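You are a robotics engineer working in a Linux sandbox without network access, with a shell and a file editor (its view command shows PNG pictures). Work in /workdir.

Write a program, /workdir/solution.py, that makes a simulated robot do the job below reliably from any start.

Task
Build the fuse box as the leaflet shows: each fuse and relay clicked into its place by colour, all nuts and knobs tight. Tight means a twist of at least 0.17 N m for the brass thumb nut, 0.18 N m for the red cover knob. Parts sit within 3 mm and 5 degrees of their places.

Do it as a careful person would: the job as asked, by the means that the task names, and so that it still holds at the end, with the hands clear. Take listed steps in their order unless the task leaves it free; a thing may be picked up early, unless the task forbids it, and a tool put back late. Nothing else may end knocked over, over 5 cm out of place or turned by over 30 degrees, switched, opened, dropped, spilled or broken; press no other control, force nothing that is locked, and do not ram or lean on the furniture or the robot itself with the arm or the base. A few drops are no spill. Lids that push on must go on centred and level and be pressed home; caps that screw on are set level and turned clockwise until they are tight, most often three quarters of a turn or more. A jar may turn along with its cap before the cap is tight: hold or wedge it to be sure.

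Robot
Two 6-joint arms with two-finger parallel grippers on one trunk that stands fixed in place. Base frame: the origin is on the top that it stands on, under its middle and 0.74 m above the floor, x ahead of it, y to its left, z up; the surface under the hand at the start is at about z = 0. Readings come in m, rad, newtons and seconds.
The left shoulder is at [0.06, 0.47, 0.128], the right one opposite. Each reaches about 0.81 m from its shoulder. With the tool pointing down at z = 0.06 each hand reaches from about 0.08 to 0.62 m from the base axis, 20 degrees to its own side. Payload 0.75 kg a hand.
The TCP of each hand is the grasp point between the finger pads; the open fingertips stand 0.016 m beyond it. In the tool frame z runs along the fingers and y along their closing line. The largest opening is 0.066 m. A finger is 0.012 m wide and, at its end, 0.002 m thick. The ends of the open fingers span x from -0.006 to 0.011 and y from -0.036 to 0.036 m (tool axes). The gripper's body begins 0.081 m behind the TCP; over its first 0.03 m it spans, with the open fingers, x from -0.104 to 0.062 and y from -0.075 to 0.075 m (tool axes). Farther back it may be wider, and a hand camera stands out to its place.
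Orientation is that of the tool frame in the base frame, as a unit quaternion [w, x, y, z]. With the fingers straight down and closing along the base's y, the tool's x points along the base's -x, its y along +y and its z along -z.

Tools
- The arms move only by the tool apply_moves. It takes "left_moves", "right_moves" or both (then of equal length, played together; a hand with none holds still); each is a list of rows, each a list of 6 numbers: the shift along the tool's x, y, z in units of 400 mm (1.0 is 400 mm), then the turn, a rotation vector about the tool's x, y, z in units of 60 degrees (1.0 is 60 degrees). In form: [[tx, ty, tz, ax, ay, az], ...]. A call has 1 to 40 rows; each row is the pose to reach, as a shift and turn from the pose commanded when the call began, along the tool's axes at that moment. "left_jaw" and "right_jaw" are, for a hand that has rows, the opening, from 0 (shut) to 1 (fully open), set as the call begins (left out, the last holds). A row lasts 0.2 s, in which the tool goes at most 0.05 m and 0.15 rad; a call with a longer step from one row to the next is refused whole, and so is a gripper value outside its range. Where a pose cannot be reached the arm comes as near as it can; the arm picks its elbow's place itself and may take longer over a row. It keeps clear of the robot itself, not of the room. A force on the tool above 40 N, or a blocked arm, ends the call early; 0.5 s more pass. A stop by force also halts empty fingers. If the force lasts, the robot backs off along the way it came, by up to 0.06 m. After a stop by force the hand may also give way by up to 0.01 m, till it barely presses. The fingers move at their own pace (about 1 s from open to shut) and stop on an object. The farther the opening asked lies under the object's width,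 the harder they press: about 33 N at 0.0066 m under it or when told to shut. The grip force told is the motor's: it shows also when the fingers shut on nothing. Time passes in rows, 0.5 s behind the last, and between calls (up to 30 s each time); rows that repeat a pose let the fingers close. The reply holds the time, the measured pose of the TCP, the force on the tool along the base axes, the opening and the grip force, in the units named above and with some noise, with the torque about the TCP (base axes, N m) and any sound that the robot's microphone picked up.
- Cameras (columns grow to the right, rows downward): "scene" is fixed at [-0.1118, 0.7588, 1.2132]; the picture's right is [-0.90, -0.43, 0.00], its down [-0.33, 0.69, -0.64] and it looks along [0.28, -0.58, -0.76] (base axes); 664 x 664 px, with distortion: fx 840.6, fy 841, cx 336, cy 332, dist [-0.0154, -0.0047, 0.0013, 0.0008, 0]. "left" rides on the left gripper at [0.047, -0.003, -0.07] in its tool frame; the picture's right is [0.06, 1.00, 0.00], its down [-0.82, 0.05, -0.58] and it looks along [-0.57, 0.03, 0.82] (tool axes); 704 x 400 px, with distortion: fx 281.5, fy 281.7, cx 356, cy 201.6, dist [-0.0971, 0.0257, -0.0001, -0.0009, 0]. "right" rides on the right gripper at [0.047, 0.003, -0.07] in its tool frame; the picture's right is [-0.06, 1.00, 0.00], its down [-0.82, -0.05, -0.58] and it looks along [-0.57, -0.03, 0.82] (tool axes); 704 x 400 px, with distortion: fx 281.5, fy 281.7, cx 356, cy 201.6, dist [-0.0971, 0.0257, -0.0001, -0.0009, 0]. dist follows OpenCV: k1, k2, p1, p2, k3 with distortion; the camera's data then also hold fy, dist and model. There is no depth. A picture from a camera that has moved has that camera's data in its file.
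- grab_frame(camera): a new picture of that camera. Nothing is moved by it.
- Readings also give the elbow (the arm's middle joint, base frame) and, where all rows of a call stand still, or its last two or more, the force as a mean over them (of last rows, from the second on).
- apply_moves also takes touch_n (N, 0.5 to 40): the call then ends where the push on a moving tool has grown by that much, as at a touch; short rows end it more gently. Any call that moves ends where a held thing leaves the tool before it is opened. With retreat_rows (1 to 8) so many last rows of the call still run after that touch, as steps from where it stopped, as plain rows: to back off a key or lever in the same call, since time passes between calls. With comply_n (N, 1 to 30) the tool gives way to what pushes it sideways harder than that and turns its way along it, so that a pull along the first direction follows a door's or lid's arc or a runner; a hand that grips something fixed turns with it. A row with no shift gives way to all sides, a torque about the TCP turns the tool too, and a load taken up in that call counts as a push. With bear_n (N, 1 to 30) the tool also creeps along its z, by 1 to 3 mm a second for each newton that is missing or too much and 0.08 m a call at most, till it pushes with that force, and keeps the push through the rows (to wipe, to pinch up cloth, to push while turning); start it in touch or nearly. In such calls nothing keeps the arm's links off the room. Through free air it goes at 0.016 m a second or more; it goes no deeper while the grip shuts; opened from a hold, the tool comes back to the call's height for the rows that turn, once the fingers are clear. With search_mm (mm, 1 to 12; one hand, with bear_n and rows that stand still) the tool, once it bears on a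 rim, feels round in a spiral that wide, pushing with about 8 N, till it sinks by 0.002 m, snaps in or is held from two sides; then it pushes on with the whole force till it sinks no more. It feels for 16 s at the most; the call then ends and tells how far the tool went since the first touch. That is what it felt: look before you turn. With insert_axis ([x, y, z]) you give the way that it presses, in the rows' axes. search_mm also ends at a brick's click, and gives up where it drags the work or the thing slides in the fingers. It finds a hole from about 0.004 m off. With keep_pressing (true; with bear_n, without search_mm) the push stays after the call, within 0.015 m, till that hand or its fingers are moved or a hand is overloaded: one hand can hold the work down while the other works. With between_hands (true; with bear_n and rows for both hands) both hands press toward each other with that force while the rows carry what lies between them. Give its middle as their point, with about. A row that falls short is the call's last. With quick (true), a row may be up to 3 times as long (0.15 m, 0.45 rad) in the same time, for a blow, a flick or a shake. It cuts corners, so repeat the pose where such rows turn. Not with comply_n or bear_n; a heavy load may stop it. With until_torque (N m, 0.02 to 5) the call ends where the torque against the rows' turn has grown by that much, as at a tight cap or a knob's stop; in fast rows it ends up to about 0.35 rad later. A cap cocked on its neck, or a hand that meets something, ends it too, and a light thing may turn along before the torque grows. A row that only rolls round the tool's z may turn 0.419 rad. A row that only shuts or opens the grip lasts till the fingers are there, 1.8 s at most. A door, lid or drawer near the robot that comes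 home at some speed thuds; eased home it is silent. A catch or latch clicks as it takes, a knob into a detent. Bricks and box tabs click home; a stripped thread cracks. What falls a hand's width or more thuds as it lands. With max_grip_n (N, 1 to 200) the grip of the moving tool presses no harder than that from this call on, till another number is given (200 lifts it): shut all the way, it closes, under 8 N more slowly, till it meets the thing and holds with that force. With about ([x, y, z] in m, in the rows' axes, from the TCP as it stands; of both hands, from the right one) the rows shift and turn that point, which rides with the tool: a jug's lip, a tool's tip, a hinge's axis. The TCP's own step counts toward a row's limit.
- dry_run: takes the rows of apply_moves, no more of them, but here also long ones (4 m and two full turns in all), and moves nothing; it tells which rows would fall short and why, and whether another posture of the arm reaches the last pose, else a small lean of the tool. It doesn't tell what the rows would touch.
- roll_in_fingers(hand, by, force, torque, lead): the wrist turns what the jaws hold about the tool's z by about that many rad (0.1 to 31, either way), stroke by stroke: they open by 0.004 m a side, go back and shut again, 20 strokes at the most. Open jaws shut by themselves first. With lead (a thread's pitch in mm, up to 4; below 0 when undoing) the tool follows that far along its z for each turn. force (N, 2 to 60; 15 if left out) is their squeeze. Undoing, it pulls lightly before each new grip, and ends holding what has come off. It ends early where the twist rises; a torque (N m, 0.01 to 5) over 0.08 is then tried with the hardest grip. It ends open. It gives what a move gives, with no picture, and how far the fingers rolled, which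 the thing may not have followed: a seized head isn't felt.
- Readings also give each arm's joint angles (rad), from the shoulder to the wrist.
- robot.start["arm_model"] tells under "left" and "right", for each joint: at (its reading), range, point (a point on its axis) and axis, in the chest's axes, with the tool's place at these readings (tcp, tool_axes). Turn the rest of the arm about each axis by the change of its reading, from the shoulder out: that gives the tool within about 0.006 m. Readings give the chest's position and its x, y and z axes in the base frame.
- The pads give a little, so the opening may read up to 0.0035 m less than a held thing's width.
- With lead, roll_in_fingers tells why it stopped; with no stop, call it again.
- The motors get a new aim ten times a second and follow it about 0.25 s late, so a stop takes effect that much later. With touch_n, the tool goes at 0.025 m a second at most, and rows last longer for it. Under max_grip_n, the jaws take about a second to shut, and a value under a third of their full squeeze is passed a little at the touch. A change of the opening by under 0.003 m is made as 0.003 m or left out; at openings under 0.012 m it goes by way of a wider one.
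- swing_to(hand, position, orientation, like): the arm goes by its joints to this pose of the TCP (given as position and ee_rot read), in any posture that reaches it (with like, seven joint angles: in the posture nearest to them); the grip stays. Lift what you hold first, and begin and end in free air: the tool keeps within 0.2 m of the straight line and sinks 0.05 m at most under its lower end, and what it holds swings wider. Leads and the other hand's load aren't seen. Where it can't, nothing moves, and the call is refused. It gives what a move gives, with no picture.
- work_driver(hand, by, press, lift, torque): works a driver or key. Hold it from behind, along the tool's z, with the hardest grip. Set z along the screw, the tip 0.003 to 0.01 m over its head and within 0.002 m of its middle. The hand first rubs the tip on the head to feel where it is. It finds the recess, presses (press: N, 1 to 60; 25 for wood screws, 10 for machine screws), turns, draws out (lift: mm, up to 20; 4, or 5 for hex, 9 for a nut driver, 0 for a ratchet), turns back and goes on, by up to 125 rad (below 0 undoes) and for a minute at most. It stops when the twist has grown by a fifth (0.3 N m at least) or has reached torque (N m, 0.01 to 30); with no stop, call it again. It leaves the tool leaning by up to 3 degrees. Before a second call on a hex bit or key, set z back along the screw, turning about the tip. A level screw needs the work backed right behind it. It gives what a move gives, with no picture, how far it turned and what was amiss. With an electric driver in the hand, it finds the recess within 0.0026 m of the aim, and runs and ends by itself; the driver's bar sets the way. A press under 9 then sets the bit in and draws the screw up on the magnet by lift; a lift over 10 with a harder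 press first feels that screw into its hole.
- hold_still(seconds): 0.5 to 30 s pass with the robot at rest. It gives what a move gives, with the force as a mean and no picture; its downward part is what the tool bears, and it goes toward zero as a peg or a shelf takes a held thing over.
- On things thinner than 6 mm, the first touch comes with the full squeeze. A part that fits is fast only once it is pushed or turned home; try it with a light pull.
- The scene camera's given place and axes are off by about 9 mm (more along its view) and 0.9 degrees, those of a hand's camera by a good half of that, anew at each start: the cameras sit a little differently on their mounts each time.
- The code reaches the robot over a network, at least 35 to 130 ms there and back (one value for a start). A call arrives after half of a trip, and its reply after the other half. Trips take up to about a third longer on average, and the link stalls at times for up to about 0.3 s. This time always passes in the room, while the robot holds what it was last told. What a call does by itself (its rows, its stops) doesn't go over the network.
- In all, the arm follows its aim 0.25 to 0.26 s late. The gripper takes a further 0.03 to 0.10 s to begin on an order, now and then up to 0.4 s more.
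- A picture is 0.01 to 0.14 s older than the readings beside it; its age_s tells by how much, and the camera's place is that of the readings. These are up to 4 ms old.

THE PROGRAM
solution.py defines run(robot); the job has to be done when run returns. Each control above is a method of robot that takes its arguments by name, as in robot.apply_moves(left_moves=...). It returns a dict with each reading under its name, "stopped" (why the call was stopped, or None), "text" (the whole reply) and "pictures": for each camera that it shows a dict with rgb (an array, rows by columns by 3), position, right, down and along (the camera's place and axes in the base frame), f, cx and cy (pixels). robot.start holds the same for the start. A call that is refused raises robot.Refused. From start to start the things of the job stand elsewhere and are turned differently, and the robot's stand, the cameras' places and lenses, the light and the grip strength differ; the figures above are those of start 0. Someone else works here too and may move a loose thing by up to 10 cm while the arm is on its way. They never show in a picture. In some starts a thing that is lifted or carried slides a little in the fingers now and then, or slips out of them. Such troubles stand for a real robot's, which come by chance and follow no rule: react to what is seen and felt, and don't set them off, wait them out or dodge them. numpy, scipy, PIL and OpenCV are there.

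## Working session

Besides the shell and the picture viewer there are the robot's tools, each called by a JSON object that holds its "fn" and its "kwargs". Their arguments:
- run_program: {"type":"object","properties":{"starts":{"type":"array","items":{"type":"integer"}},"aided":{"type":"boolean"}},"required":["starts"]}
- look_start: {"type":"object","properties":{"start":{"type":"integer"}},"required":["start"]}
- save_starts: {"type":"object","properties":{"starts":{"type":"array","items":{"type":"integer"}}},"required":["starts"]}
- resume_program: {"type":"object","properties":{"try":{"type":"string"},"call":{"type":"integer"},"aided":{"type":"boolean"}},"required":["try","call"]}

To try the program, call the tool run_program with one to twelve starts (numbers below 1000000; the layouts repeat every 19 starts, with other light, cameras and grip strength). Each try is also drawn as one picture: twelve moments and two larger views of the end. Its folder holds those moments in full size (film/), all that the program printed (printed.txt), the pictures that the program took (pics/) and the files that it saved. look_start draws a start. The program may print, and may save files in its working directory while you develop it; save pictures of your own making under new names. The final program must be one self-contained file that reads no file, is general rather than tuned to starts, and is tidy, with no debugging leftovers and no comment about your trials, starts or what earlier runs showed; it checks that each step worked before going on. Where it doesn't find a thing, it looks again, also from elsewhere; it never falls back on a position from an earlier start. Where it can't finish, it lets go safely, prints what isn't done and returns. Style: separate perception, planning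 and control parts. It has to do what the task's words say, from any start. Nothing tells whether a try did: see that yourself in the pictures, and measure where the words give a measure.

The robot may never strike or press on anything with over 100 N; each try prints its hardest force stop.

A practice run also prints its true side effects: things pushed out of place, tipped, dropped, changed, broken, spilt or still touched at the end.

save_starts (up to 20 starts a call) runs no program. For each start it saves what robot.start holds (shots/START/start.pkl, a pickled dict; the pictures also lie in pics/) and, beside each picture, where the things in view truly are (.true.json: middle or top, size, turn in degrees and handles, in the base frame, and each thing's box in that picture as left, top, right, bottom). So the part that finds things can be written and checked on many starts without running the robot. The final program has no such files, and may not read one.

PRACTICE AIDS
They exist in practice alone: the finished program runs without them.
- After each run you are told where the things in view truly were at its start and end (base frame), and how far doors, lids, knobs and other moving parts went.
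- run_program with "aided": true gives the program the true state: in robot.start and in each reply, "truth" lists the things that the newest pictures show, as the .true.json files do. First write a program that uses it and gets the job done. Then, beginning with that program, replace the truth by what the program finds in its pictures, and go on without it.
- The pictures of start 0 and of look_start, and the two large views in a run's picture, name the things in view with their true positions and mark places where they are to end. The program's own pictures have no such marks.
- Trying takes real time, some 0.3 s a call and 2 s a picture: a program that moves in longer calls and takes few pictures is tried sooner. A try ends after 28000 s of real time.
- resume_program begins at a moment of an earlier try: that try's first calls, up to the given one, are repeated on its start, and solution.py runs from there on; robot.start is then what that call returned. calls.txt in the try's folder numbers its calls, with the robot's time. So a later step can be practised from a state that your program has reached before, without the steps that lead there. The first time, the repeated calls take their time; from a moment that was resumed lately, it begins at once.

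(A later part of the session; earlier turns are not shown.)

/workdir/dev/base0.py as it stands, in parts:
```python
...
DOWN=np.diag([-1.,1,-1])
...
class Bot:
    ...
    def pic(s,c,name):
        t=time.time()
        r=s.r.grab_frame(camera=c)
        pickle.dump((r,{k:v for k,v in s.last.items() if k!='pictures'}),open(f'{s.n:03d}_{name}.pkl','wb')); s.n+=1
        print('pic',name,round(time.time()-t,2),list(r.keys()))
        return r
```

View /workdir/runs/002_start0/film.png

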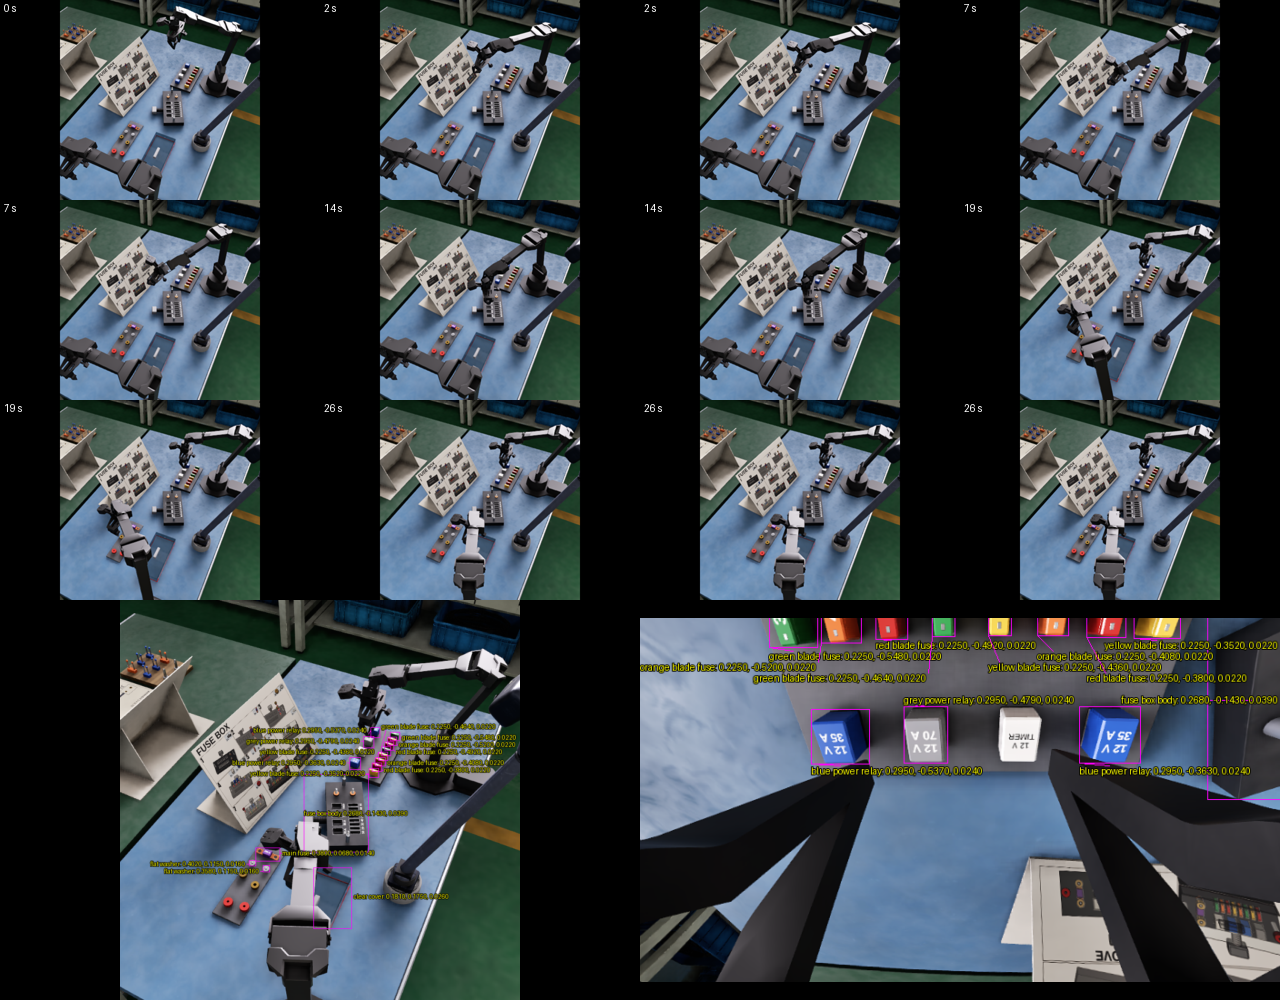

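```bash
cd /workdir; cat > dev/mont.py <<'EOF'
import sys, cv2, numpy as np
# usage: mont.py out cols scale rot files...
out,cols,scale,rot=sys.argv[1],int(sys.argv[2]),float(sys.argv[3]),int(sys.argv[4])
ims=[]
for f in sys.argv[5:]:
    im=cv2.imread(f)
    if rot: im=cv2.rotate(im,cv2.ROTATE_180)
    im=cv2.resize(im,None,fx=scale,fy=scale,interpolation=cv2.INTER_CUBIC if scale>1 else cv2.INTER_AREA)
    cv2.putText(im,f.split('/')[-1],(5,15),0,0.5,(0,255,255),1)
    ims.append(im)
H=max(i.shape[0] for i in ims);W=max(i.shape[1] for i in ims)
ims=[cv2.copyMakeBorder(i,0,H-i.shape[0],0,W-i.shape[1],0) for i in ims]
while len(ims)%cols: ims.append(np.zeros_like(ims[0]))
cv2.imwrite(out,np.vstack([np.hstack(ims[k:k+cols]) for k in range(0,len(ims),cols)]))
EOF
P=runs/002_start0/pics; python3 dev/mont.py tmp/a.png 2 1.4 1 $P/005_right.png $P/007_right.png $P/009_right.png $P/012_right.png $P/014_right.png $P/016_right.png
```

```text
(no output)
```

View /workdir/tmp/a.png

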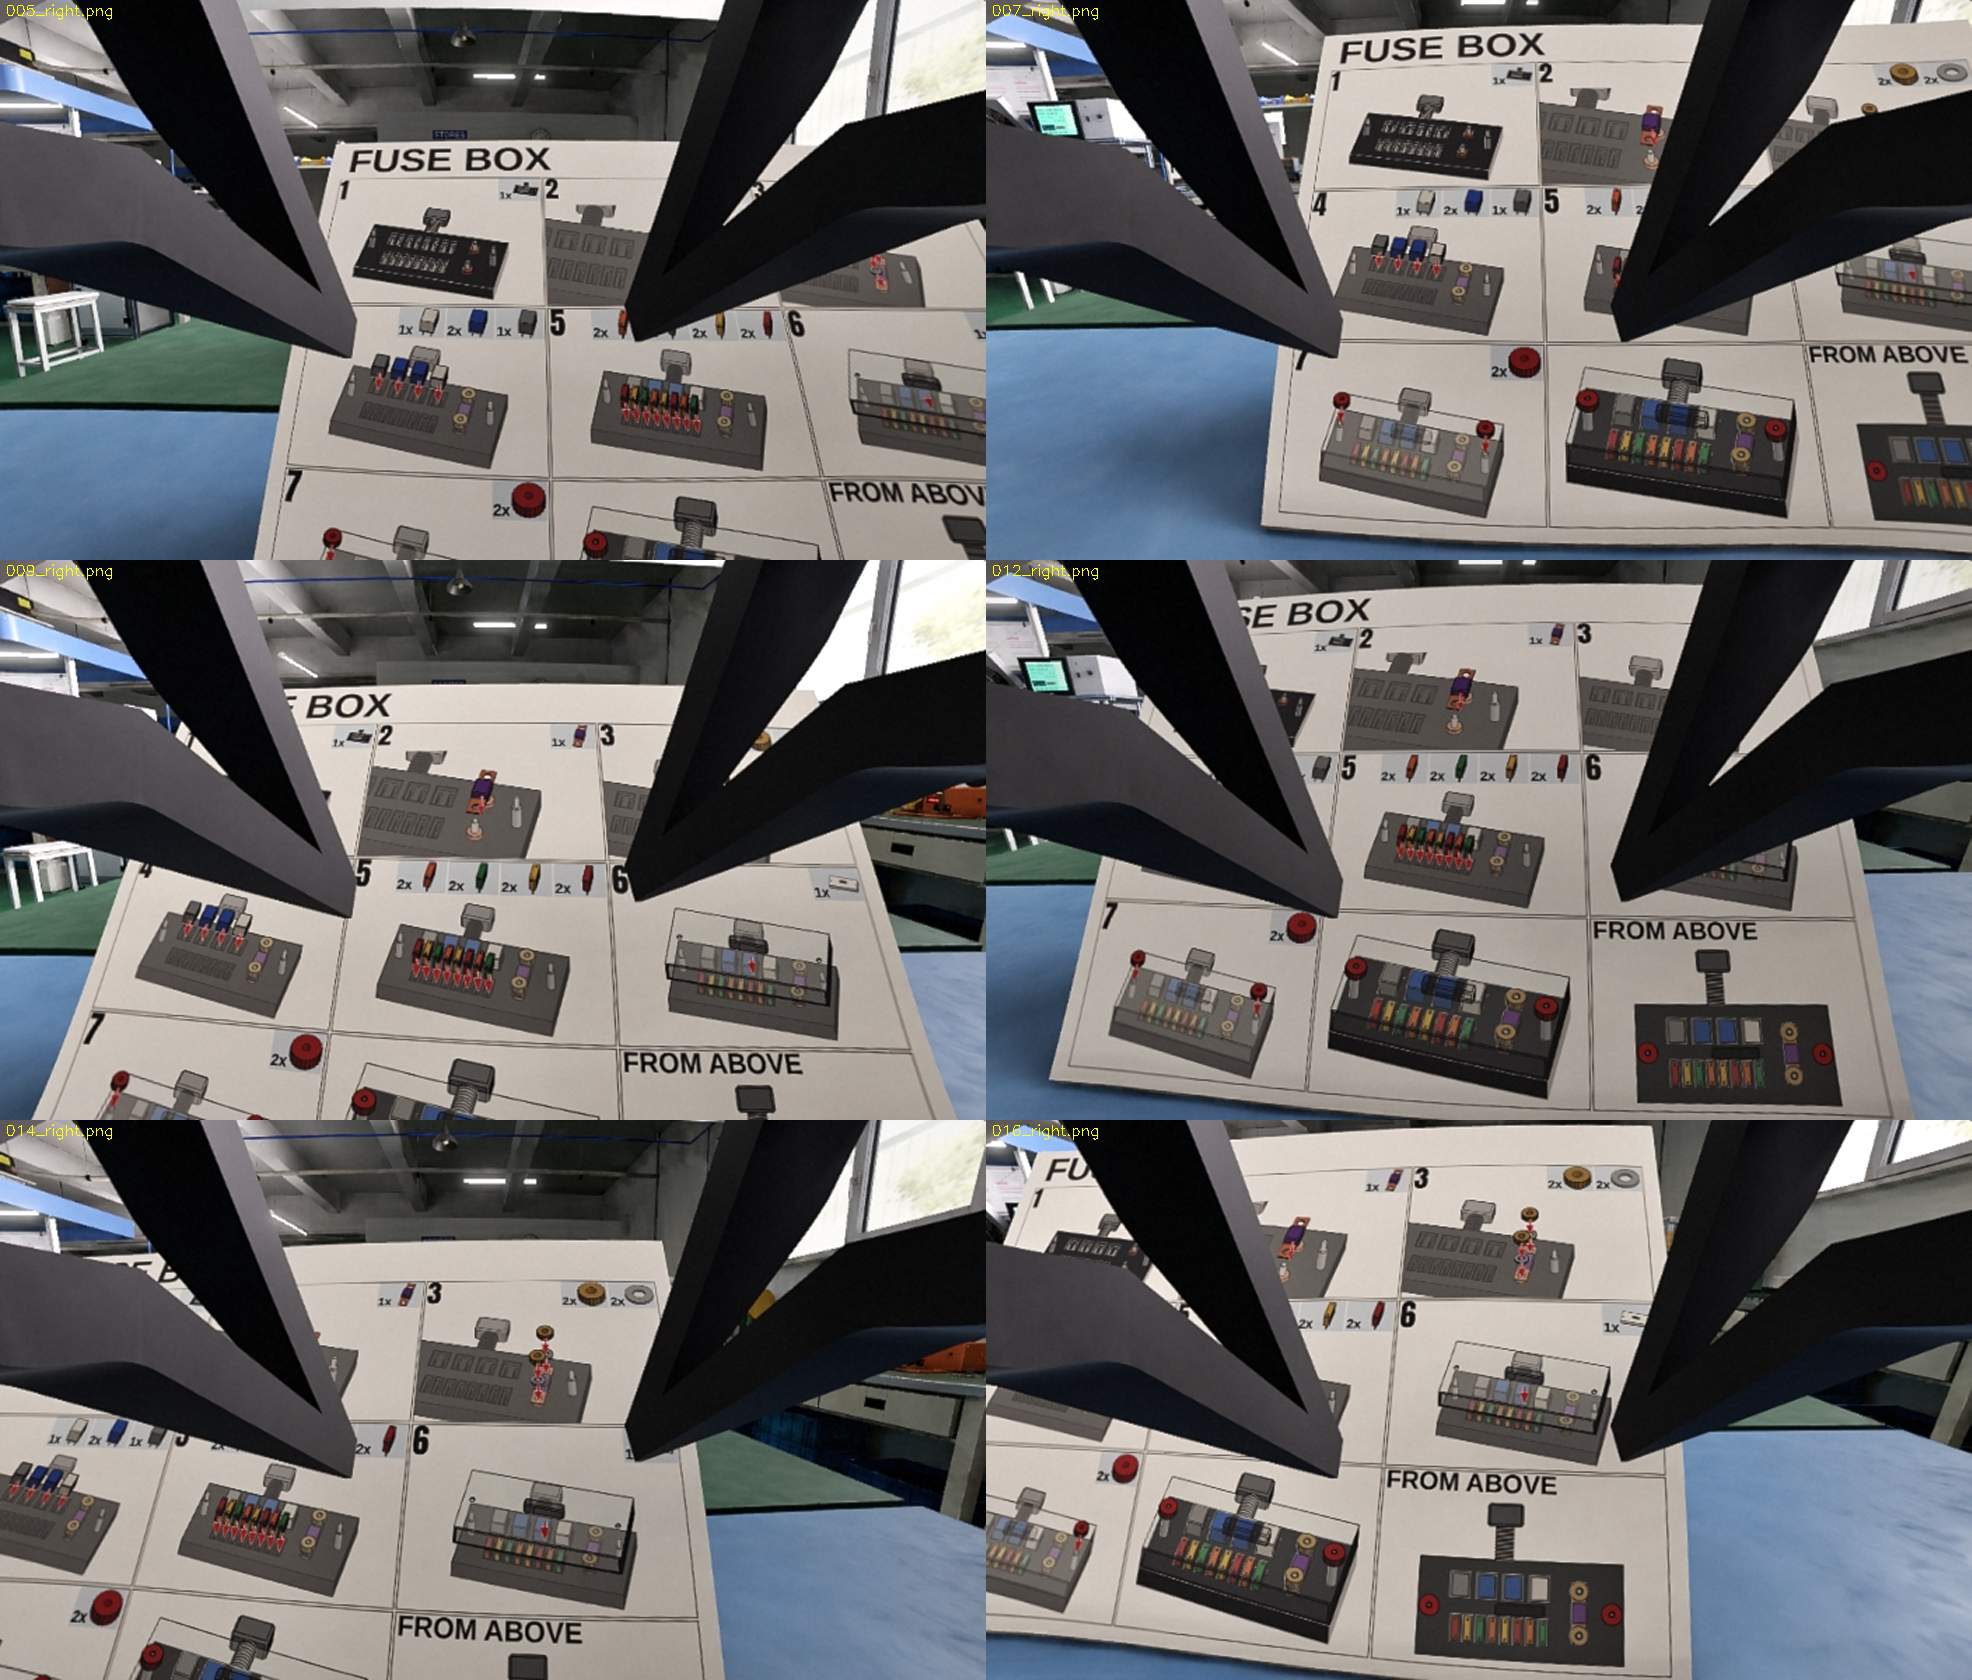

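```bash
cd /workdir
P=runs/002_start0/pics; python3 dev/mont.py tmp/a.png 2 1.4 1 $P/018_right.png $P/021_right.png $P/023_right.png $P/028_left.png $P/030_left.png $P/034_left.png
```

```text
(no output)
```

View /workdir/tmp/a.png

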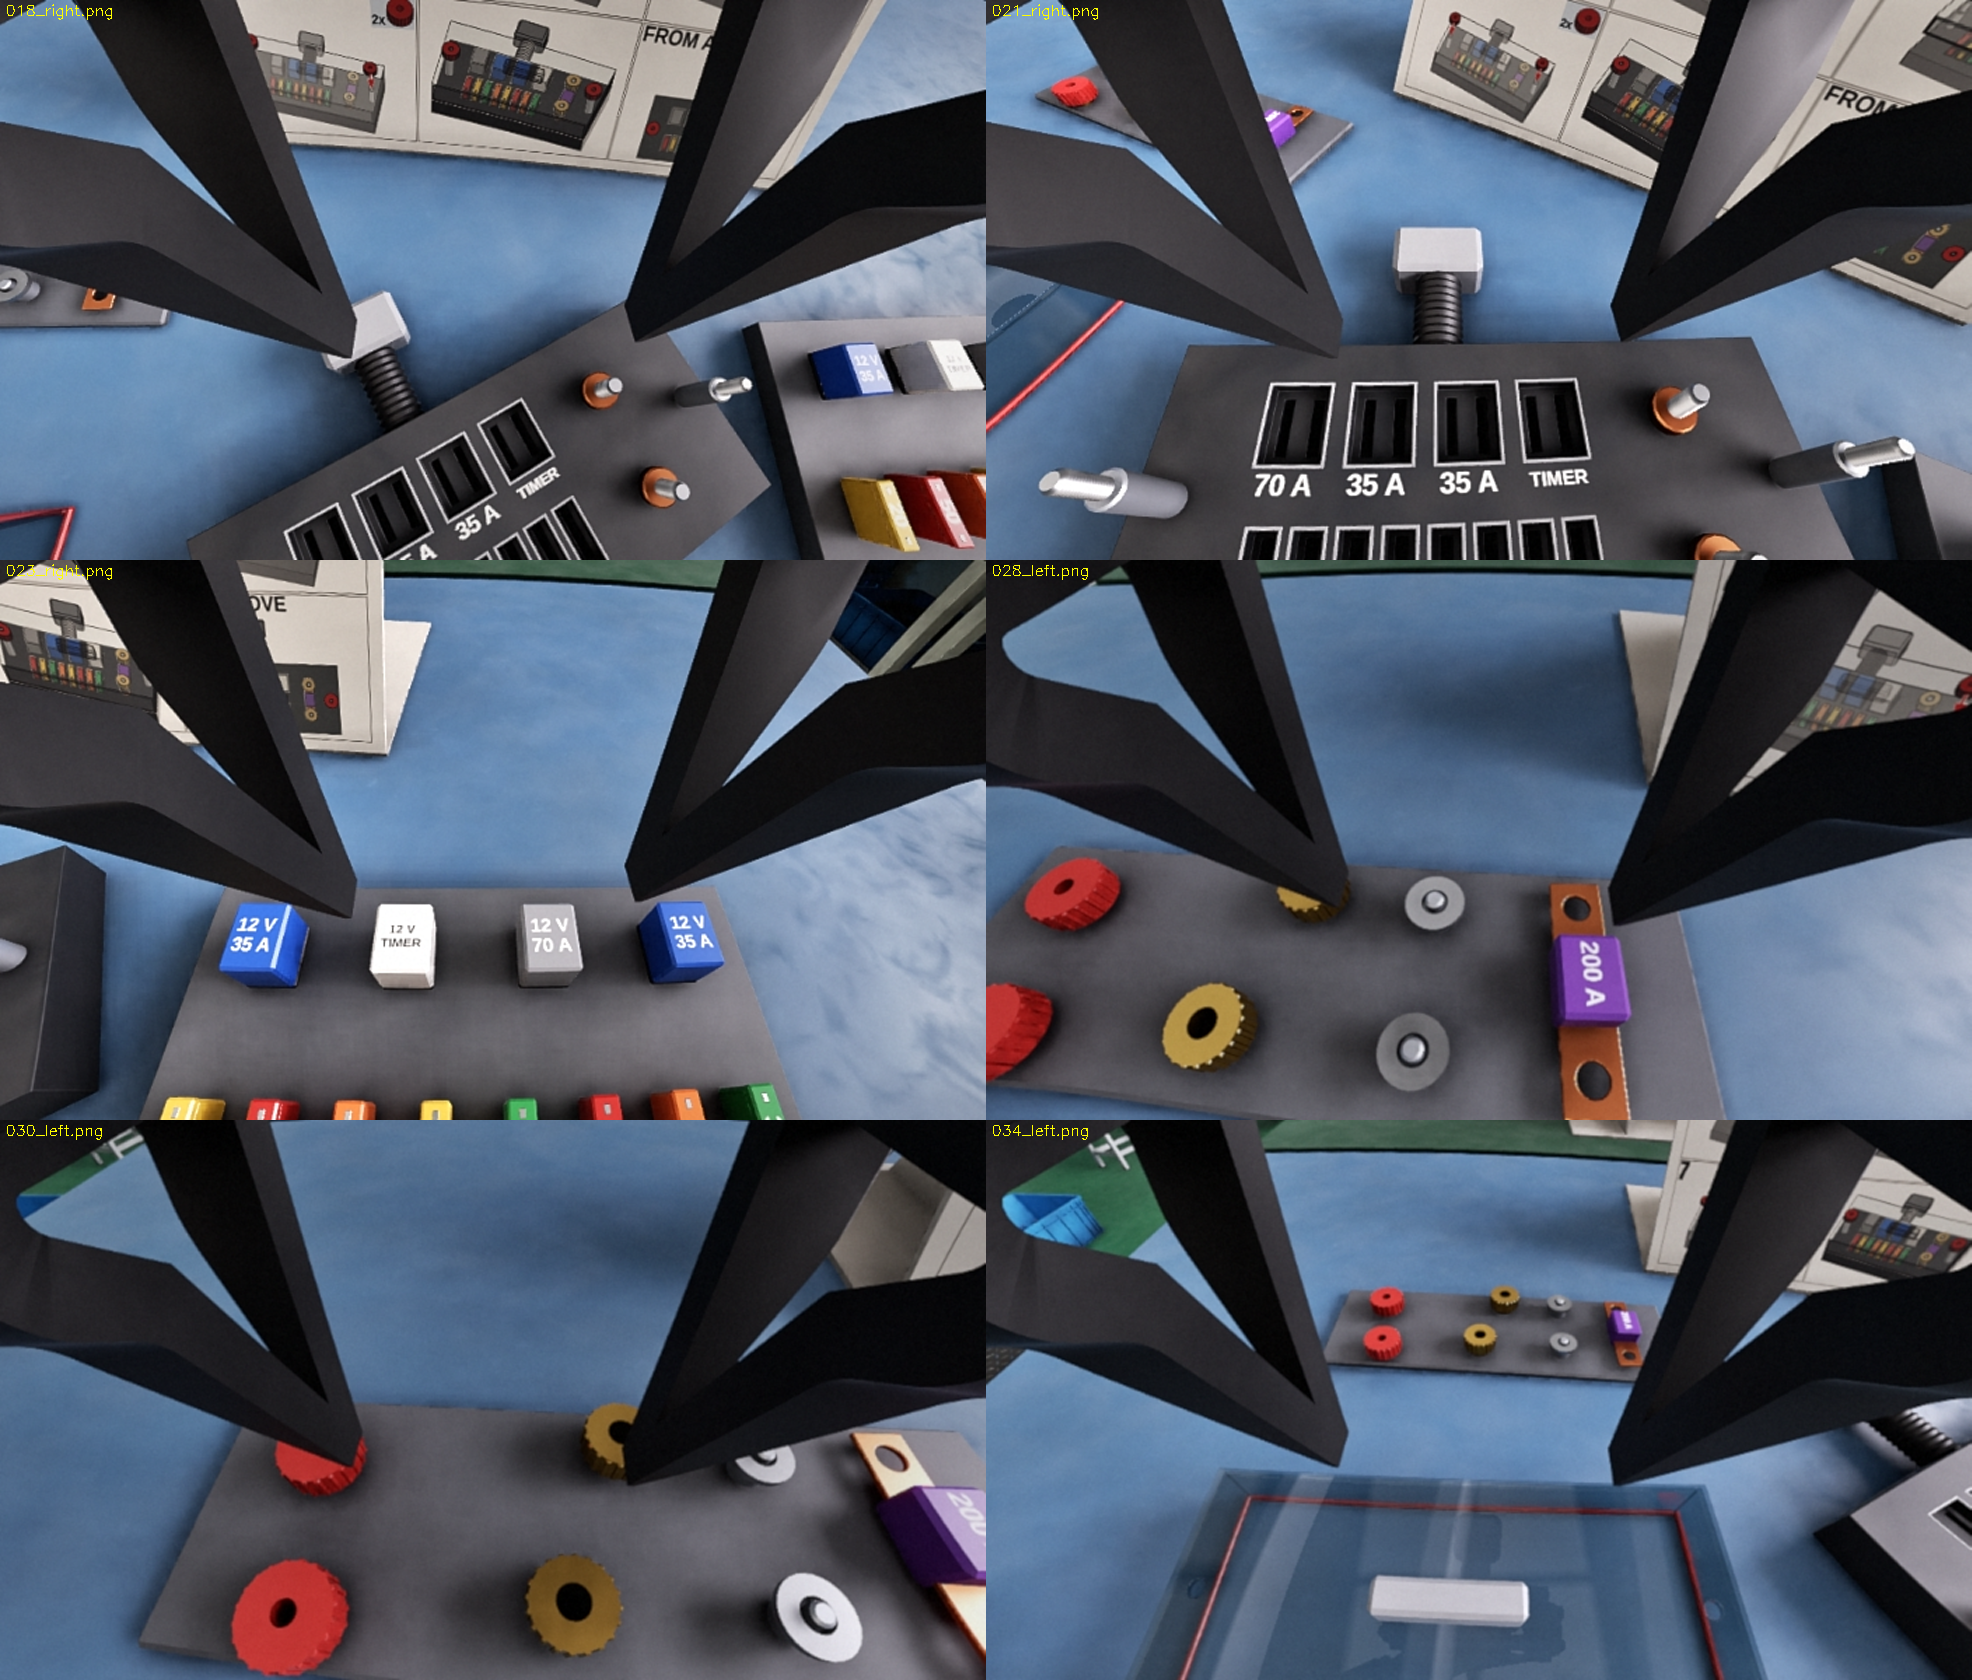

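```bash
cd /workdir; cat > dev/kin.py <<'EOF'
import numpy as np
from scipy.spatial.transform import Rotation as Rot
import cv2
def rv(w): return cv2.Rodrigues(np.asarray(w,float))[0]
def lg(R): return Rot.from_matrix(R).as_rotvec()
def qm(q): return Rot.from_quat([q[1],q[2],q[3],q[0]]).as_matrix()
USED=[0,1,3,4,5,6]
class Kin:
    def __init__(s,m,chest=(0,0,0.128)):
        s.at=np.array(m['at'])[USED]; s.pt=np.array(m['point'])[USED]+chest
        s.ax=np.array(m['axis'])[USED]; s.ax/=np.linalg.norm(s.ax,axis=1)[:,None]
        s.p=np.array(m['tcp'])+chest; s.R=Rot.from_matrix(np.array(m['tool_axes']).T).as_matrix()
        s.rng=np.array(m['range'])[USED]
    def fk(s,q,jac=False):
        R=np.eye(3);t=np.zeros(3);A=[];P=[]
        for a,p,d in zip(s.ax,s.pt,q-s.at):
            A.append(R@a);P.append(R@p+t)
            r=rv(a*d); t=t+R@(p-r@p); R=R@r
        p=R@s.p+t; R=R@s.R
        if jac:
            A=np.array(A);P=np.array(P)
            return p,R,np.vstack([np.cross(A,p-P).T,A.T])
        return p,R
    def ik(s,p,R,q):
        q=np.array(q,float)
        for _ in range(60):
            p0,R0,J=s.fk(q,True)
            e=np.r_[p-p0,lg(R@R0.T)]
            if np.abs(e).max()<1e-7: break
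            d=np.linalg.solve(J.T@J+1e-7*np.eye(6),J.T@e)
            q+=d*min(1,0.3/np.abs(d).max())
        return q
EOF
python3 -c "
import sys; sys.path.insert(0,'dev')
from kin import *
import pickle,glob
np.set_printoptions(precision=2,suppress=True,linewidth=150)
d=pickle.load(open('shots/0/start.pkl','rb'))
for h in ('right','left'):
  K=Kin(d['arm_model'][h])
  for f in sorted(glob.glob('runs/002_start0/*.pkl'))[(0 if h=='right' else 10):(11 if h=='right' else 15)]:
    r,l=pickle.load(open(f,'rb'))
    q=np.array(l[h+'_joint angles'])[USED]
    p,R=K.fk(q)
    print(h,(p-l[h+'_position'])*1000,np.degrees(lg(R@qm(l[h+'_ee_rot']).T)),q)
ims=[]
for s in range(20):
    d=pickle.load(open(f'shots/{s}/start.pkl','rb'))
    row=[]
    for h in ('left','right'):
        c=d['pictures'][h]; R=qm(d[h+'_ee_rot'])
        if s<6: print(s,h,1000*R.T@(c['position']-d[h+'_position']),100*R.T@c['right'],100*R.T@c['along'],c['f'],c['fy'],c['cx'],c['cy'],list(map(float,c['dist'])))
        row.append(c['rgb'][110:230,200:520,::-1])
    ims.append(np.hstack(row))
cv2.imwrite('tmp/a.png',np.hstack([np.vstack(ims[:10]),np.vstack(ims[10:])]))
"
```

```text
right [ 0.14 -0.13 -0.04] [ 0.   -0.01  0.07] [ 0.9  -0.05  1.61 -0.35  1.31  0.94]
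right [ 0.14 -0.13 -0.04] [ 0.   -0.01  0.07] [ 0.9  -0.05  1.61 -0.35  1.31  0.94]
right [ 0.09 -0.08  0.15] [ 0.21 -0.   -0.13] [ 1.05  0.3   1.47 -0.77  1.08  1.33]
right [-0.24  0.13 -0.15] [-0.02 -0.    0.04] [ 1.04  0.33  1.52 -0.63  1.02  1.3 ]
right [0.2  0.05 0.33] [ 0.02 -0.06  0.03] [ 0.88  0.03  1.85 -0.77  0.89  1.26]
right [0.11 0.25 0.5 ] [ 0.06 -0.09  0.14] [ 0.88  0.03  1.93 -0.65  0.84  1.23]
right [-0.21 -0.34 -0.18] [ 0.03  0.02 -0.03] [ 0.66 -0.2   2.11 -0.7   0.72  1.08]
right [0.2  0.13 0.28] [ 0.04  0.02 -0.02] [ 0.65 -0.18  2.18 -0.57  0.69  1.  ]
right [-0.03 -0.37 -0.24] [ 0.01 -0.07  0.  ] [0.84 0.29 1.45 0.18 1.59 0.83]
right [0.52 0.32 0.3 ] [ 0.12 -0.08 -0.09] [1.03 0.17 1.73 0.01 1.25 0.56]
right [-0.14  0.12 -0.57] [0.02 0.11 0.09] [ 0.08 -0.39  2.33  0.02  1.19  0.06]
left [0.38 0.07 0.49] [ 0.   -0.14 -0.02] [ 0.   -0.07  1.73 -0.    1.49  0.  ]
left [ 0.32 -0.19  0.52] [-0.04 -0.03  0.07] [ 0.74  0.33  1.49 -0.01  1.33  0.73]
left [ 0.05  0.26 -0.19] [0.15 0.03 0.02] [ 0.84  0.56  1.31 -0.01  1.28  0.84]
left [-0.05  0.02 -0.81] [ 0.06  0.01 -0.06] [ 0.69  0.37  1.68 -0.    1.12  0.7 ]
left [ 0.14  0.07 -0.46] [0.05 0.08 0.04] [ 1.14 -0.05  1.92 -0.01  1.26  1.14]
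0 left [ 47.03  -3.46 -69.25] [ 5.89 99.82  0.12] [-57.39   3.3   81.83] 281.5 281.7 356.0 201.6 [-0.0971, 0.0257, -0.0001, -0.0009, 0.0]
0 right [ 46.25   3.11 -70.86] [-6.06 99.82  0.06] [-57.37  -3.55  81.83] 281.5 281.7 356.0 201.6 [-0.0971, 0.0257, -0.0001, -0.0009, 0.0]
1 left [ 46.3   -3.07 -69.38] [ 5.87 99.82 -0.13] [-57.2    3.47  81.95] 281.5 281.7 356.0 201.6 [-0.0971, 0.0257, -0.0001, -0.0009, 0.0]
1 right [ 46.95   4.45 -70.95] [-6.16 99.81 -0.13] [-57.32  -3.43  81.87] 281.5 281.7 356.0 201.6 [-0.0971, 0.0257, -0.0001, -0.0009, 0.0]
2 left [ 47.98  -2.46 -69.54] [ 5.99 99.82  0.03] [-57.38   3.42  81.83] 281.5 281.7 356.0 201.6 [-0.0971, 0.0257, -0.0001, -0.0009, 0.0]
2 right [ 47.65   2.02 -70.44] [-6.03 99.82 -0.08] [-57.4   -3.4   81.81] 281.5 281.7 356.0 201.6 [-0.0971, 0.0257, -0.0001, -0.0009, 0.0]
3 left [ 46.38  -3.61 -69.16] [ 5.79 99.84  0.05] [-57.3    3.29  81.9 ] 281.5 281.7 356.0 201.6 [-0.0971, 0.0257, -0.0001, -0.0009, 0.0]
3 right [ 45.86   3.71 -71.07] [-6.08 99.82  0.09] [-57.21  -3.55  81.94] 281.5 281.7 356.0 201.6 [-0.0971, 0.0257, -0.0001, -0.0009, 0.0]
4 left [ 47.67  -3.54 -69.23] [ 6.11 99.81 -0.19] [-57.41   3.67  81.8 ] 281.5 281.7 356.0 201.6 [-0.0971, 0.0257, -0.0001, -0.0009, 0.0]
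4 right [ 46.27   2.37 -70.75] [-5.84 99.83 -0.26] [-57.33  -3.14  81.88] 281.5 281.7 356.0 201.6 [-0.0971, 0.0257, -0.0001, -0.0009, 0.0]
5 left [ 47.54  -3.74 -69.15] [ 6.   99.83  0.13] [-57.35   3.33  81.86] 281.5 281.7 356.0 201.6 [-0.0971, 0.0257, -0.0001, -0.0009, 0.0]
5 right [ 46.01   2.07 -70.66] [-6.03 99.81  0.06] [-57.42  -3.53  81.8 ] 281.5 281.7 356.0 201.6 [-0.0971, 0.0257, -0.0001, -0.0009, 0.0]
```

View /workdir/tmp/a.png

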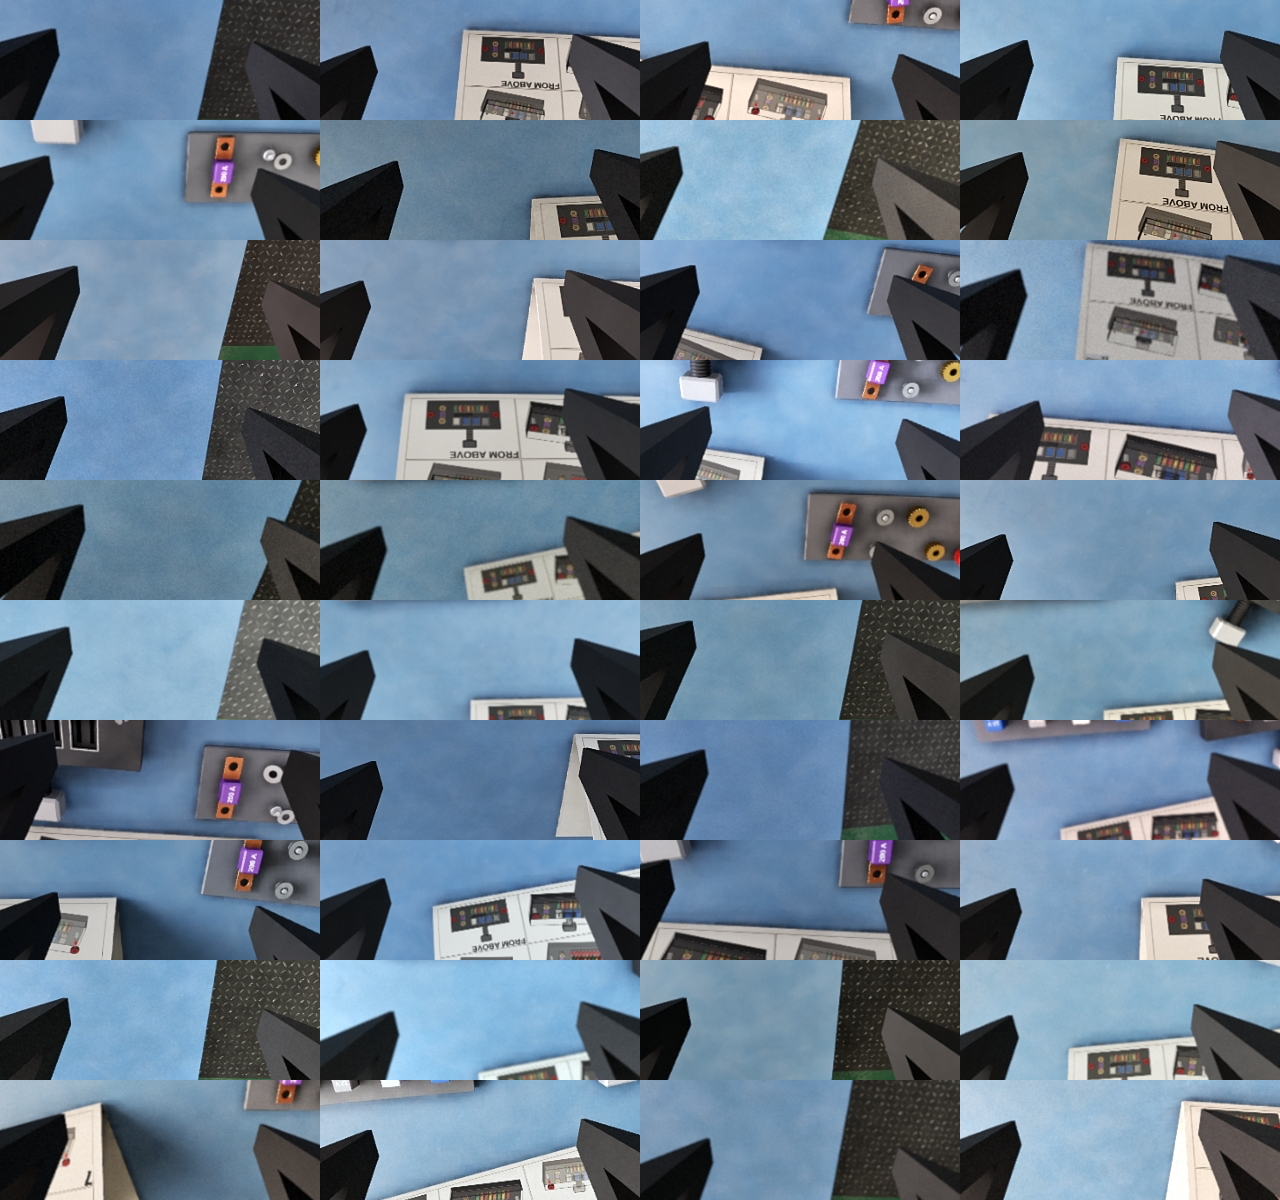

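```bash
cd /workdir; cat dev/kin.py dev/base0.py > solution.py; cat >> solution.py <<'EOF'
def quat(R):
    q=Rot.from_matrix(R).as_quat(); return [float(q[3]),float(q[0]),float(q[1]),float(q[2])]
def run(robot):
    b=Bot(robot); h='right'
    K=Kin(robot.start['arm_model'][h])
    t0=time.time()
    print(robot.dry_run(right_moves=[[0,0,0.1,0,0,0],[-2,0,0.1,0,0,0]]))
    cmd=[np.array([0.36,-0.55,0.15]),DOWN]
    r=robot.swing_to(hand=h,position=list(cmd[0]),orientation=quat(DOWN)); print(r['text'])
    b.last=r
    log=[]
    def to(poses,**kw):
        rows=[list(np.r_[cmd[1].T@(p-cmd[0])/0.4,lg(cmd[1].T@R)/np.radians(60)]) for p,R in poses]
        b.last=robot.apply_moves(right_moves=rows,**kw); cmd[:]=poses[-1]
        log.append((cmd[0].copy(),cmd[1].copy(),{k:v for k,v in b.last.items() if k not in('truth','text')}))
    q0=K.ik(cmd[0],cmd[1],np.array(r['right_joint angles'])[USED])
    for j in (1,0.75,0.5,0.3,0.15,0,1):
        to([tuple(cmd)]*3,right_jaw=j); b.pic(h,'jaw'); print(j,b.last['right_width'],b.last['right_grip_force'],b.last['time'])
    seq=list(np.arange(0,0.0401,0.004))+list(np.arange(0.036,-0.0401,-0.004))+list(np.arange(-0.036,0.01,0.004))+[0.008,0.008,0.06,0.06,0.06,0,0,0,-0.1,-0.1,0,0]
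    for a in seq:
        to([K.fk(q0+a*np.array([1,1,-1,1,1,1]))])
    pickle.dump((log,q0,seq),open('log.pkl','wb'))
    print(time.time()-t0)
EOF
```

```text
(no output)
```

{"fn": "run_program", "kwargs": {"starts": [0,3]}}

```text
start 0: the program crashed; ended at 51 s after 68 calls; force stops 0; side effects: none; picture: runs/003_start0/film.png
truly, at the start (base frame, m): fuse box body middle [0.268, -0.143, 0.039], turned -63.0 degrees; main fuse middle [0.38, 0.068, 0.014], turned -89.0 degrees; flat washer middle [0.358, 0.115, 0.016], turned -90.0 degrees; flat washer middle [0.402, 0.115, 0.016], turned -90.0 degrees; clear cover middle [0.181, 0.175, 0.026], turned -88.0 degrees; red blade fuse middle [0.225, -0.492, 0.022], turned -90.0 degrees; yellow blade fuse middle [0.225, -0.352, 0.022], turned -90.0 degrees; green blade fuse middle [0.225, -0.548, 0.022], turned -90.0 degrees; orange blade fuse middle [0.225, -0.408, 0.022], turned -90.0 degrees; yellow blade fuse middle [0.225, -0.436, 0.022], turned -90.0 degrees; red blade fuse middle [0.225, -0.38, 0.022], turned -90.0 degrees; orange blade fuse middle [0.225, -0.52, 0.022], turned -90.0 degrees; green blade fuse middle [0.225, -0.464, 0.022], turned -90.0 degrees; grey power relay middle [0.295, -0.479, 0.024], turned -90.0 degrees; blue power relay middle [0.295, -0.363, 0.024], turned -90.0 degrees; blue power relay middle [0.295, -0.537, 0.024], turned -90.0 degrees
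truly, at the end (base frame, m): fuse box body middle [0.268, -0.143, 0.039], turned -63.0 degrees; main fuse middle [0.38, 0.068, 0.014], turned -89.0 degrees; flat washer middle [0.358, 0.115, 0.016], turned -90.0 degrees; flat washer middle [0.402, 0.115, 0.016], turned -90.0 degrees; clear cover middle [0.181, 0.175, 0.026], turned -88.0 degrees; red blade fuse middle [0.225, -0.492, 0.022], turned -90.0 degrees; yellow blade fuse middle [0.225, -0.352, 0.022], turned -90.0 degrees; green blade fuse middle [0.225, -0.548, 0.022], turned -90.0 degrees; orange blade fuse middle [0.225, -0.408, 0.022], turned -90.0 degrees; yellow blade fuse middle [0.225, -0.436, 0.022], turned -90.0 degrees; red blade fuse middle [0.225, -0.38, 0.022], turned -90.0 degrees; orange blade fuse middle [0.225, -0.52, 0.022], turned -90.0 degrees; green blade fuse middle [0.225, -0.464, 0.022], turned -90.0 degrees; grey power relay middle [0.295, -0.479, 0.024], turned -90.0 degrees; blue power relay middle [0.295, -0.363, 0.024], turned -90.0 degrees; blue power relay middle [0.295, -0.537, 0.024], turned -90.0 degrees
{'stopped': None, 'text': 'right hand would fall short: row 2 (row 2: joint 5 at its end (1 is at the shoulder); short by 0.593 m and 0.0 rad; no clear posture reaches the last pose from here)', 'right hand would fall short': 'row 2 (row 2: joint 5 at its end (1 is at the shoulder); short by 0.593 m and 0.0 rad; no clear posture reaches the last pose from here)', 'pictures': {}}
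time: 1.6
left_position: [0.3957, 0.4695, 0.2037]
left_ee_rot: [-0.006, 0.0, 1.0, 0.001]
left_contact_force: [0.5, 0.6, 0.9]
left_moment: [0.03, 0.22, -0.03]
left_width: 0.0659
left_grip_force: 0.1
left_joint angles: [0.003, -0.066, 0.0, 1.731, -0.002, 1.491, 0.002]
left_elbow: [0.099, 0.4701, 0.4311]
right_position: [0.3596, -0.5494, 0.1501]
right_ee_rot: [-0.002, -0.001, 1.0, 0.002]
right_contact_force: [0.9, -0.2, 3.7]
right_moment: [-0.01, 0.23, -0.03]
right_width: 0.0659
right_grip_force: 0.0
right_joint angles: [-0.26, -0.122, 0.0, 1.974, 0.002, 1.293, -0.264]
right_elbow: [0.082, -0.4759, 0.4329]
chest position: [0.0, 0.0002, 0.1281]
chest axes: [[1.0, 0.0, 0.0], [0.0, 1.0, 0.0], [0.0, 0.0, 1.0]]
pic jaw 0.83 ['stopped', 'text', 'taken', 'pictures']
1 0.0659 0.1 2.8
pic jaw 0.56 ['stopped', 'text', 'taken', 'pictures']
0.75 0.05 0.1 4.2
pic jaw 0.78 ['stopped', 'text', 'taken', 'pictures']
0.5 0.0329 0.1 5.7
pic jaw 0.5 ['stopped', 'text', 'taken', 'pictures']
0.3 0.02 0.1 7.1
pic jaw 0.49 ['stopped', 'text', 'taken', 'pictures']
0.15 0.01 0.1 8.5
pic jaw 0.5 ['stopped', 'text', 'taken', 'pictures']
0 0.0 25.8 10.0
pic jaw 0.71 ['stopped', 'text', 'taken', 'pictures']
1 0.0659 0.1 12.2
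Traceback (most recent call last):
  File "solution.py", line 82, in run
    to([K.fk(q0+a*np.array([1,1,-1,1,1,1]))])
    ~~^^^^^^^^^^^^^^^^^^^^^^^^^^^^^^^^^^^^^^^
  File "solution.py", line 75, in to
    b.last=robot.apply_moves(right_moves=rows,**kw); cmd[:]=poses[-1]
           ~~~~~~~~~~~~~~~~~^^^^^^^^^^^^^^^^^^^^^^^
Refused: row 1 steps farther than a row can; nothing moved

start 3: the program crashed; ended at 53 s after 68 calls; force stops 0; side effects: none; picture: runs/003_start3/film.png
truly, at the start (base frame, m): fuse box body middle [0.33, -0.132, 0.039], turned -101.0 degrees; main fuse middle [0.385, 0.059, 0.014], turned -92.0 degrees; flat washer middle [0.358, 0.095, 0.007], turned -89.0 degrees; flat washer middle [0.397, 0.096, 0.007], turned -87.0 degrees; clear cover middle [0.197, 0.176, 0.026], turned -85.0 degrees; red blade fuse middle [0.225, -0.492, 0.022], turned -90.0 degrees; yellow blade fuse middle [0.225, -0.352, 0.022], turned -90.0 degrees; green blade fuse middle [0.225, -0.548, 0.022], turned -90.0 degrees; orange blade fuse middle [0.225, -0.408, 0.022], turned -90.0 degrees; yellow blade fuse middle [0.225, -0.436, 0.022], turned -90.0 degrees; red blade fuse middle [0.225, -0.38, 0.022], turned -90.0 degrees; orange blade fuse middle [0.225, -0.52, 0.022], turned -90.0 degrees; green blade fuse middle [0.225, -0.464, 0.022], turned -90.0 degrees; grey power relay middle [0.295, -0.479, 0.024], turned -90.0 degrees; blue power relay middle [0.295, -0.363, 0.024], turned -90.0 degrees; blue power relay middle [0.295, -0.537, 0.024], turned -90.0 degrees
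truly, at the end (base frame, m): fuse box body middle [0.33, -0.132, 0.039], turned -101.0 degrees; main fuse middle [0.385, 0.059, 0.014], turned -92.0 degrees; flat washer middle [0.358, 0.095, 0.007], turned -89.0 degrees; flat washer middle [0.397, 0.096, 0.007], turned -87.0 degrees; clear cover middle [0.197, 0.176, 0.026], turned -85.0 degrees; red blade fuse middle [0.225, -0.492, 0.022], turned -90.0 degrees; yellow blade fuse middle [0.225, -0.352, 0.022], turned -90.0 degrees; green blade fuse middle [0.225, -0.548, 0.022], turned -90.0 degrees; orange blade fuse middle [0.225, -0.408, 0.022], turned -90.0 degrees; yellow blade fuse middle [0.225, -0.436, 0.022], turned -90.0 degrees; red blade fuse middle [0.225, -0.38, 0.022], turned -90.0 degrees; orange blade fuse middle [0.225, -0.52, 0.022], turned -90.0 degrees; green blade fuse middle [0.225, -0.464, 0.022], turned -90.0 degrees; grey power relay middle [0.295, -0.479, 0.024], turned -90.0 degrees; blue power relay middle [0.295, -0.363, 0.024], turned -90.0 degrees; blue power relay middle [0.295, -0.537, 0.024], turned -90.0 degrees
{'stopped': None, 'text': 'right hand would fall short: row 2 (row 2: the arm is stretched; short by 0.617 m and 0.0 rad; no clear posture reaches the last pose from here)', 'right hand would fall short': 'row 2 (row 2: the arm is stretched; short by 0.617 m and 0.0 rad; no clear posture reaches the last pose from here)', 'pictures': {}}
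time: 1.5
left_position: [0.3964, 0.471, 0.2796]
left_ee_rot: [-0.007, -0.001, 1.0, 0.0]
left_contact_force: [-2.2, 0.4, -2.5]
left_moment: [0.02, -0.2, 0.0]
left_width: 0.066
left_grip_force: 0.1
left_joint angles: [-0.003, -0.054, 0.0, 1.463, 0.0, 1.749, -0.003]
left_elbow: [0.103, 0.47, 0.4313]
right_position: [0.3596, -0.5493, 0.1442]
right_ee_rot: [-0.011, 0.002, 1.0, 0.003]
right_contact_force: [7.0, -1.9, 1.0]
right_moment: [0.06, 0.18, -0.06]
right_width: 0.066
right_grip_force: 0.0
right_joint angles: [-0.258, -0.105, 0.0, 1.976, -0.002, 1.295, -0.255]
right_elbow: [0.0872, -0.4769, 0.433]
chest position: [-0.0001, 0.0001, 0.1281]
chest axes: [[1.0, 0.0, 0.0], [0.0, 1.0, 0.0], [0.0, 0.0, 1.0]]
pic jaw 0.66 ['stopped', 'text', 'taken', 'pictures']
1 0.066 0.1 2.7
pic jaw 0.57 ['stopped', 'text', 'taken', 'pictures']
0.75 0.0502 0.0 4.2
pic jaw 0.74 ['stopped', 'text', 'taken', 'pictures']
0.5 0.033 0.0 5.7
pic jaw 0.49 ['stopped', 'text', 'taken', 'pictures']
0.3 0.0201 0.1 7.2
pic jaw 0.49 ['stopped', 'text', 'taken', 'pictures']
0.15 0.0099 0.1 8.7
pic jaw 0.49 ['stopped', 'text', 'taken', 'pictures']
0 0.0 22.1 10.2
pic jaw 0.69 ['stopped', 'text', 'taken', 'pictures']
1 0.066 0.0 12.3
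Traceback (most recent call last):
  File "solution.py", line 82, in run
    to([K.fk(q0+a*np.array([1,1,-1,1,1,1]))])
    ~~^^^^^^^^^^^^^^^^^^^^^^^^^^^^^^^^^^^^^^^
  File "solution.py", line 75, in to
    b.last=robot.apply_moves(right_moves=rows,**kw); cmd[:]=poses[-1]
           ~~~~~~~~~~~~~~~~~^^^^^^^^^^^^^^^^^^^^^^^
Refused: row 1 steps farther than a row can; nothing moved
```

```bash
cd /workdir; ls runs; cut -c1-700 runs/*3_start0/printed.txt
```

```text
002_start0
003_start0
003_start3
{'stopped': None, 'text': 'right hand would fall short: row 2 (row 2: joint 5 at its end (1 is at the shoulder); short by 0.593 m and 0.0 rad; no clear posture reaches the last pose from here)', 'right hand would fall short': 'row 2 (row 2: joint 5 at its end (1 is at the shoulder); short by 0.593 m and 0.0 rad; no clear posture reaches the last pose from here)', 'pictures': {}}
time: 1.6
left_position: [0.3957, 0.4695, 0.2037]
left_ee_rot: [-0.006, 0.0, 1.0, 0.001]
left_contact_force: [0.5, 0.6, 0.9]
left_moment: [0.03, 0.22, -0.03]
left_width: 0.0659
left_grip_force: 0.1
left_joint angles: [0.003, -0.066, 0.0, 1.731, -0.002, 1.491, 0.002]
left_elbow: [0.099, 0.4701, 0.4311]
right_position: [0.3596, -0.5494, 0.1501]
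right_ee_rot: [-0.002, -0.001, 1.0, 0.002]
right_contact_force: [0.9, -0.2, 3.7]
right_moment: [-0.01, 0.23, -0.03]
right_width: 0.0659
right_grip_force: 0.0
right_joint angles: [-0.26, -0.122, 0.0, 1.974, 0.002, 1.293, -0.264]
right_elbow: [0.082, -0.4759, 0.4329]
chest position: [0.0, 0.0002, 0.1281]
chest axes: [[1.0, 0.0, 0.0], [0.0, 1.0, 0.0], [0.0, 0.0, 1.0]]
pic jaw 0.83 ['stopped', 'text', 'taken', 'pictures']
1 0.0659 0.1 2.8
pic jaw 0.56 ['stopped', 'text', 'taken', 'pictures']
0.75 0.05 0.1 4.2
pic jaw 0.78 ['stopped', 'text', 'taken', 'pictures']
0.5 0.0329 0.1 5.7
pic jaw 0.5 ['stopped', 'text', 'taken', 'pictures']
0.3 0.02 0.1 7.1
pic jaw 0.49 ['stopped', 'text', 'taken', 'pictures']
0.15 0.01 0.1 8.5
pic jaw 0.5 ['stopped', 'text', 'taken', 'pictures']
0 0.0 25.8 10.0
pic jaw 0.71 ['stopped', 'text', 'taken', 'pictures']
1 0.0659 0.1 12.2
Traceback (most recent call last):
  File "solution.py", line 82, in run
    to([K.fk(q0+a*np.array([1,1,-1,1,1,1]))])
    ~~^^^^^^^^^^^^^^^^^^^^^^^^^^^^^^^^^^^^^^^
  File "solution.py", line 75, in to
    b.last=robot.apply_moves(right_moves=rows,**kw); cmd[:]=poses[-1]
           ~~~~~~~~~~~~~~~~~^^^^^^^^^^^^^^^^^^^^^^^
Refused: row 1 steps farther than a row can; nothing moved
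```

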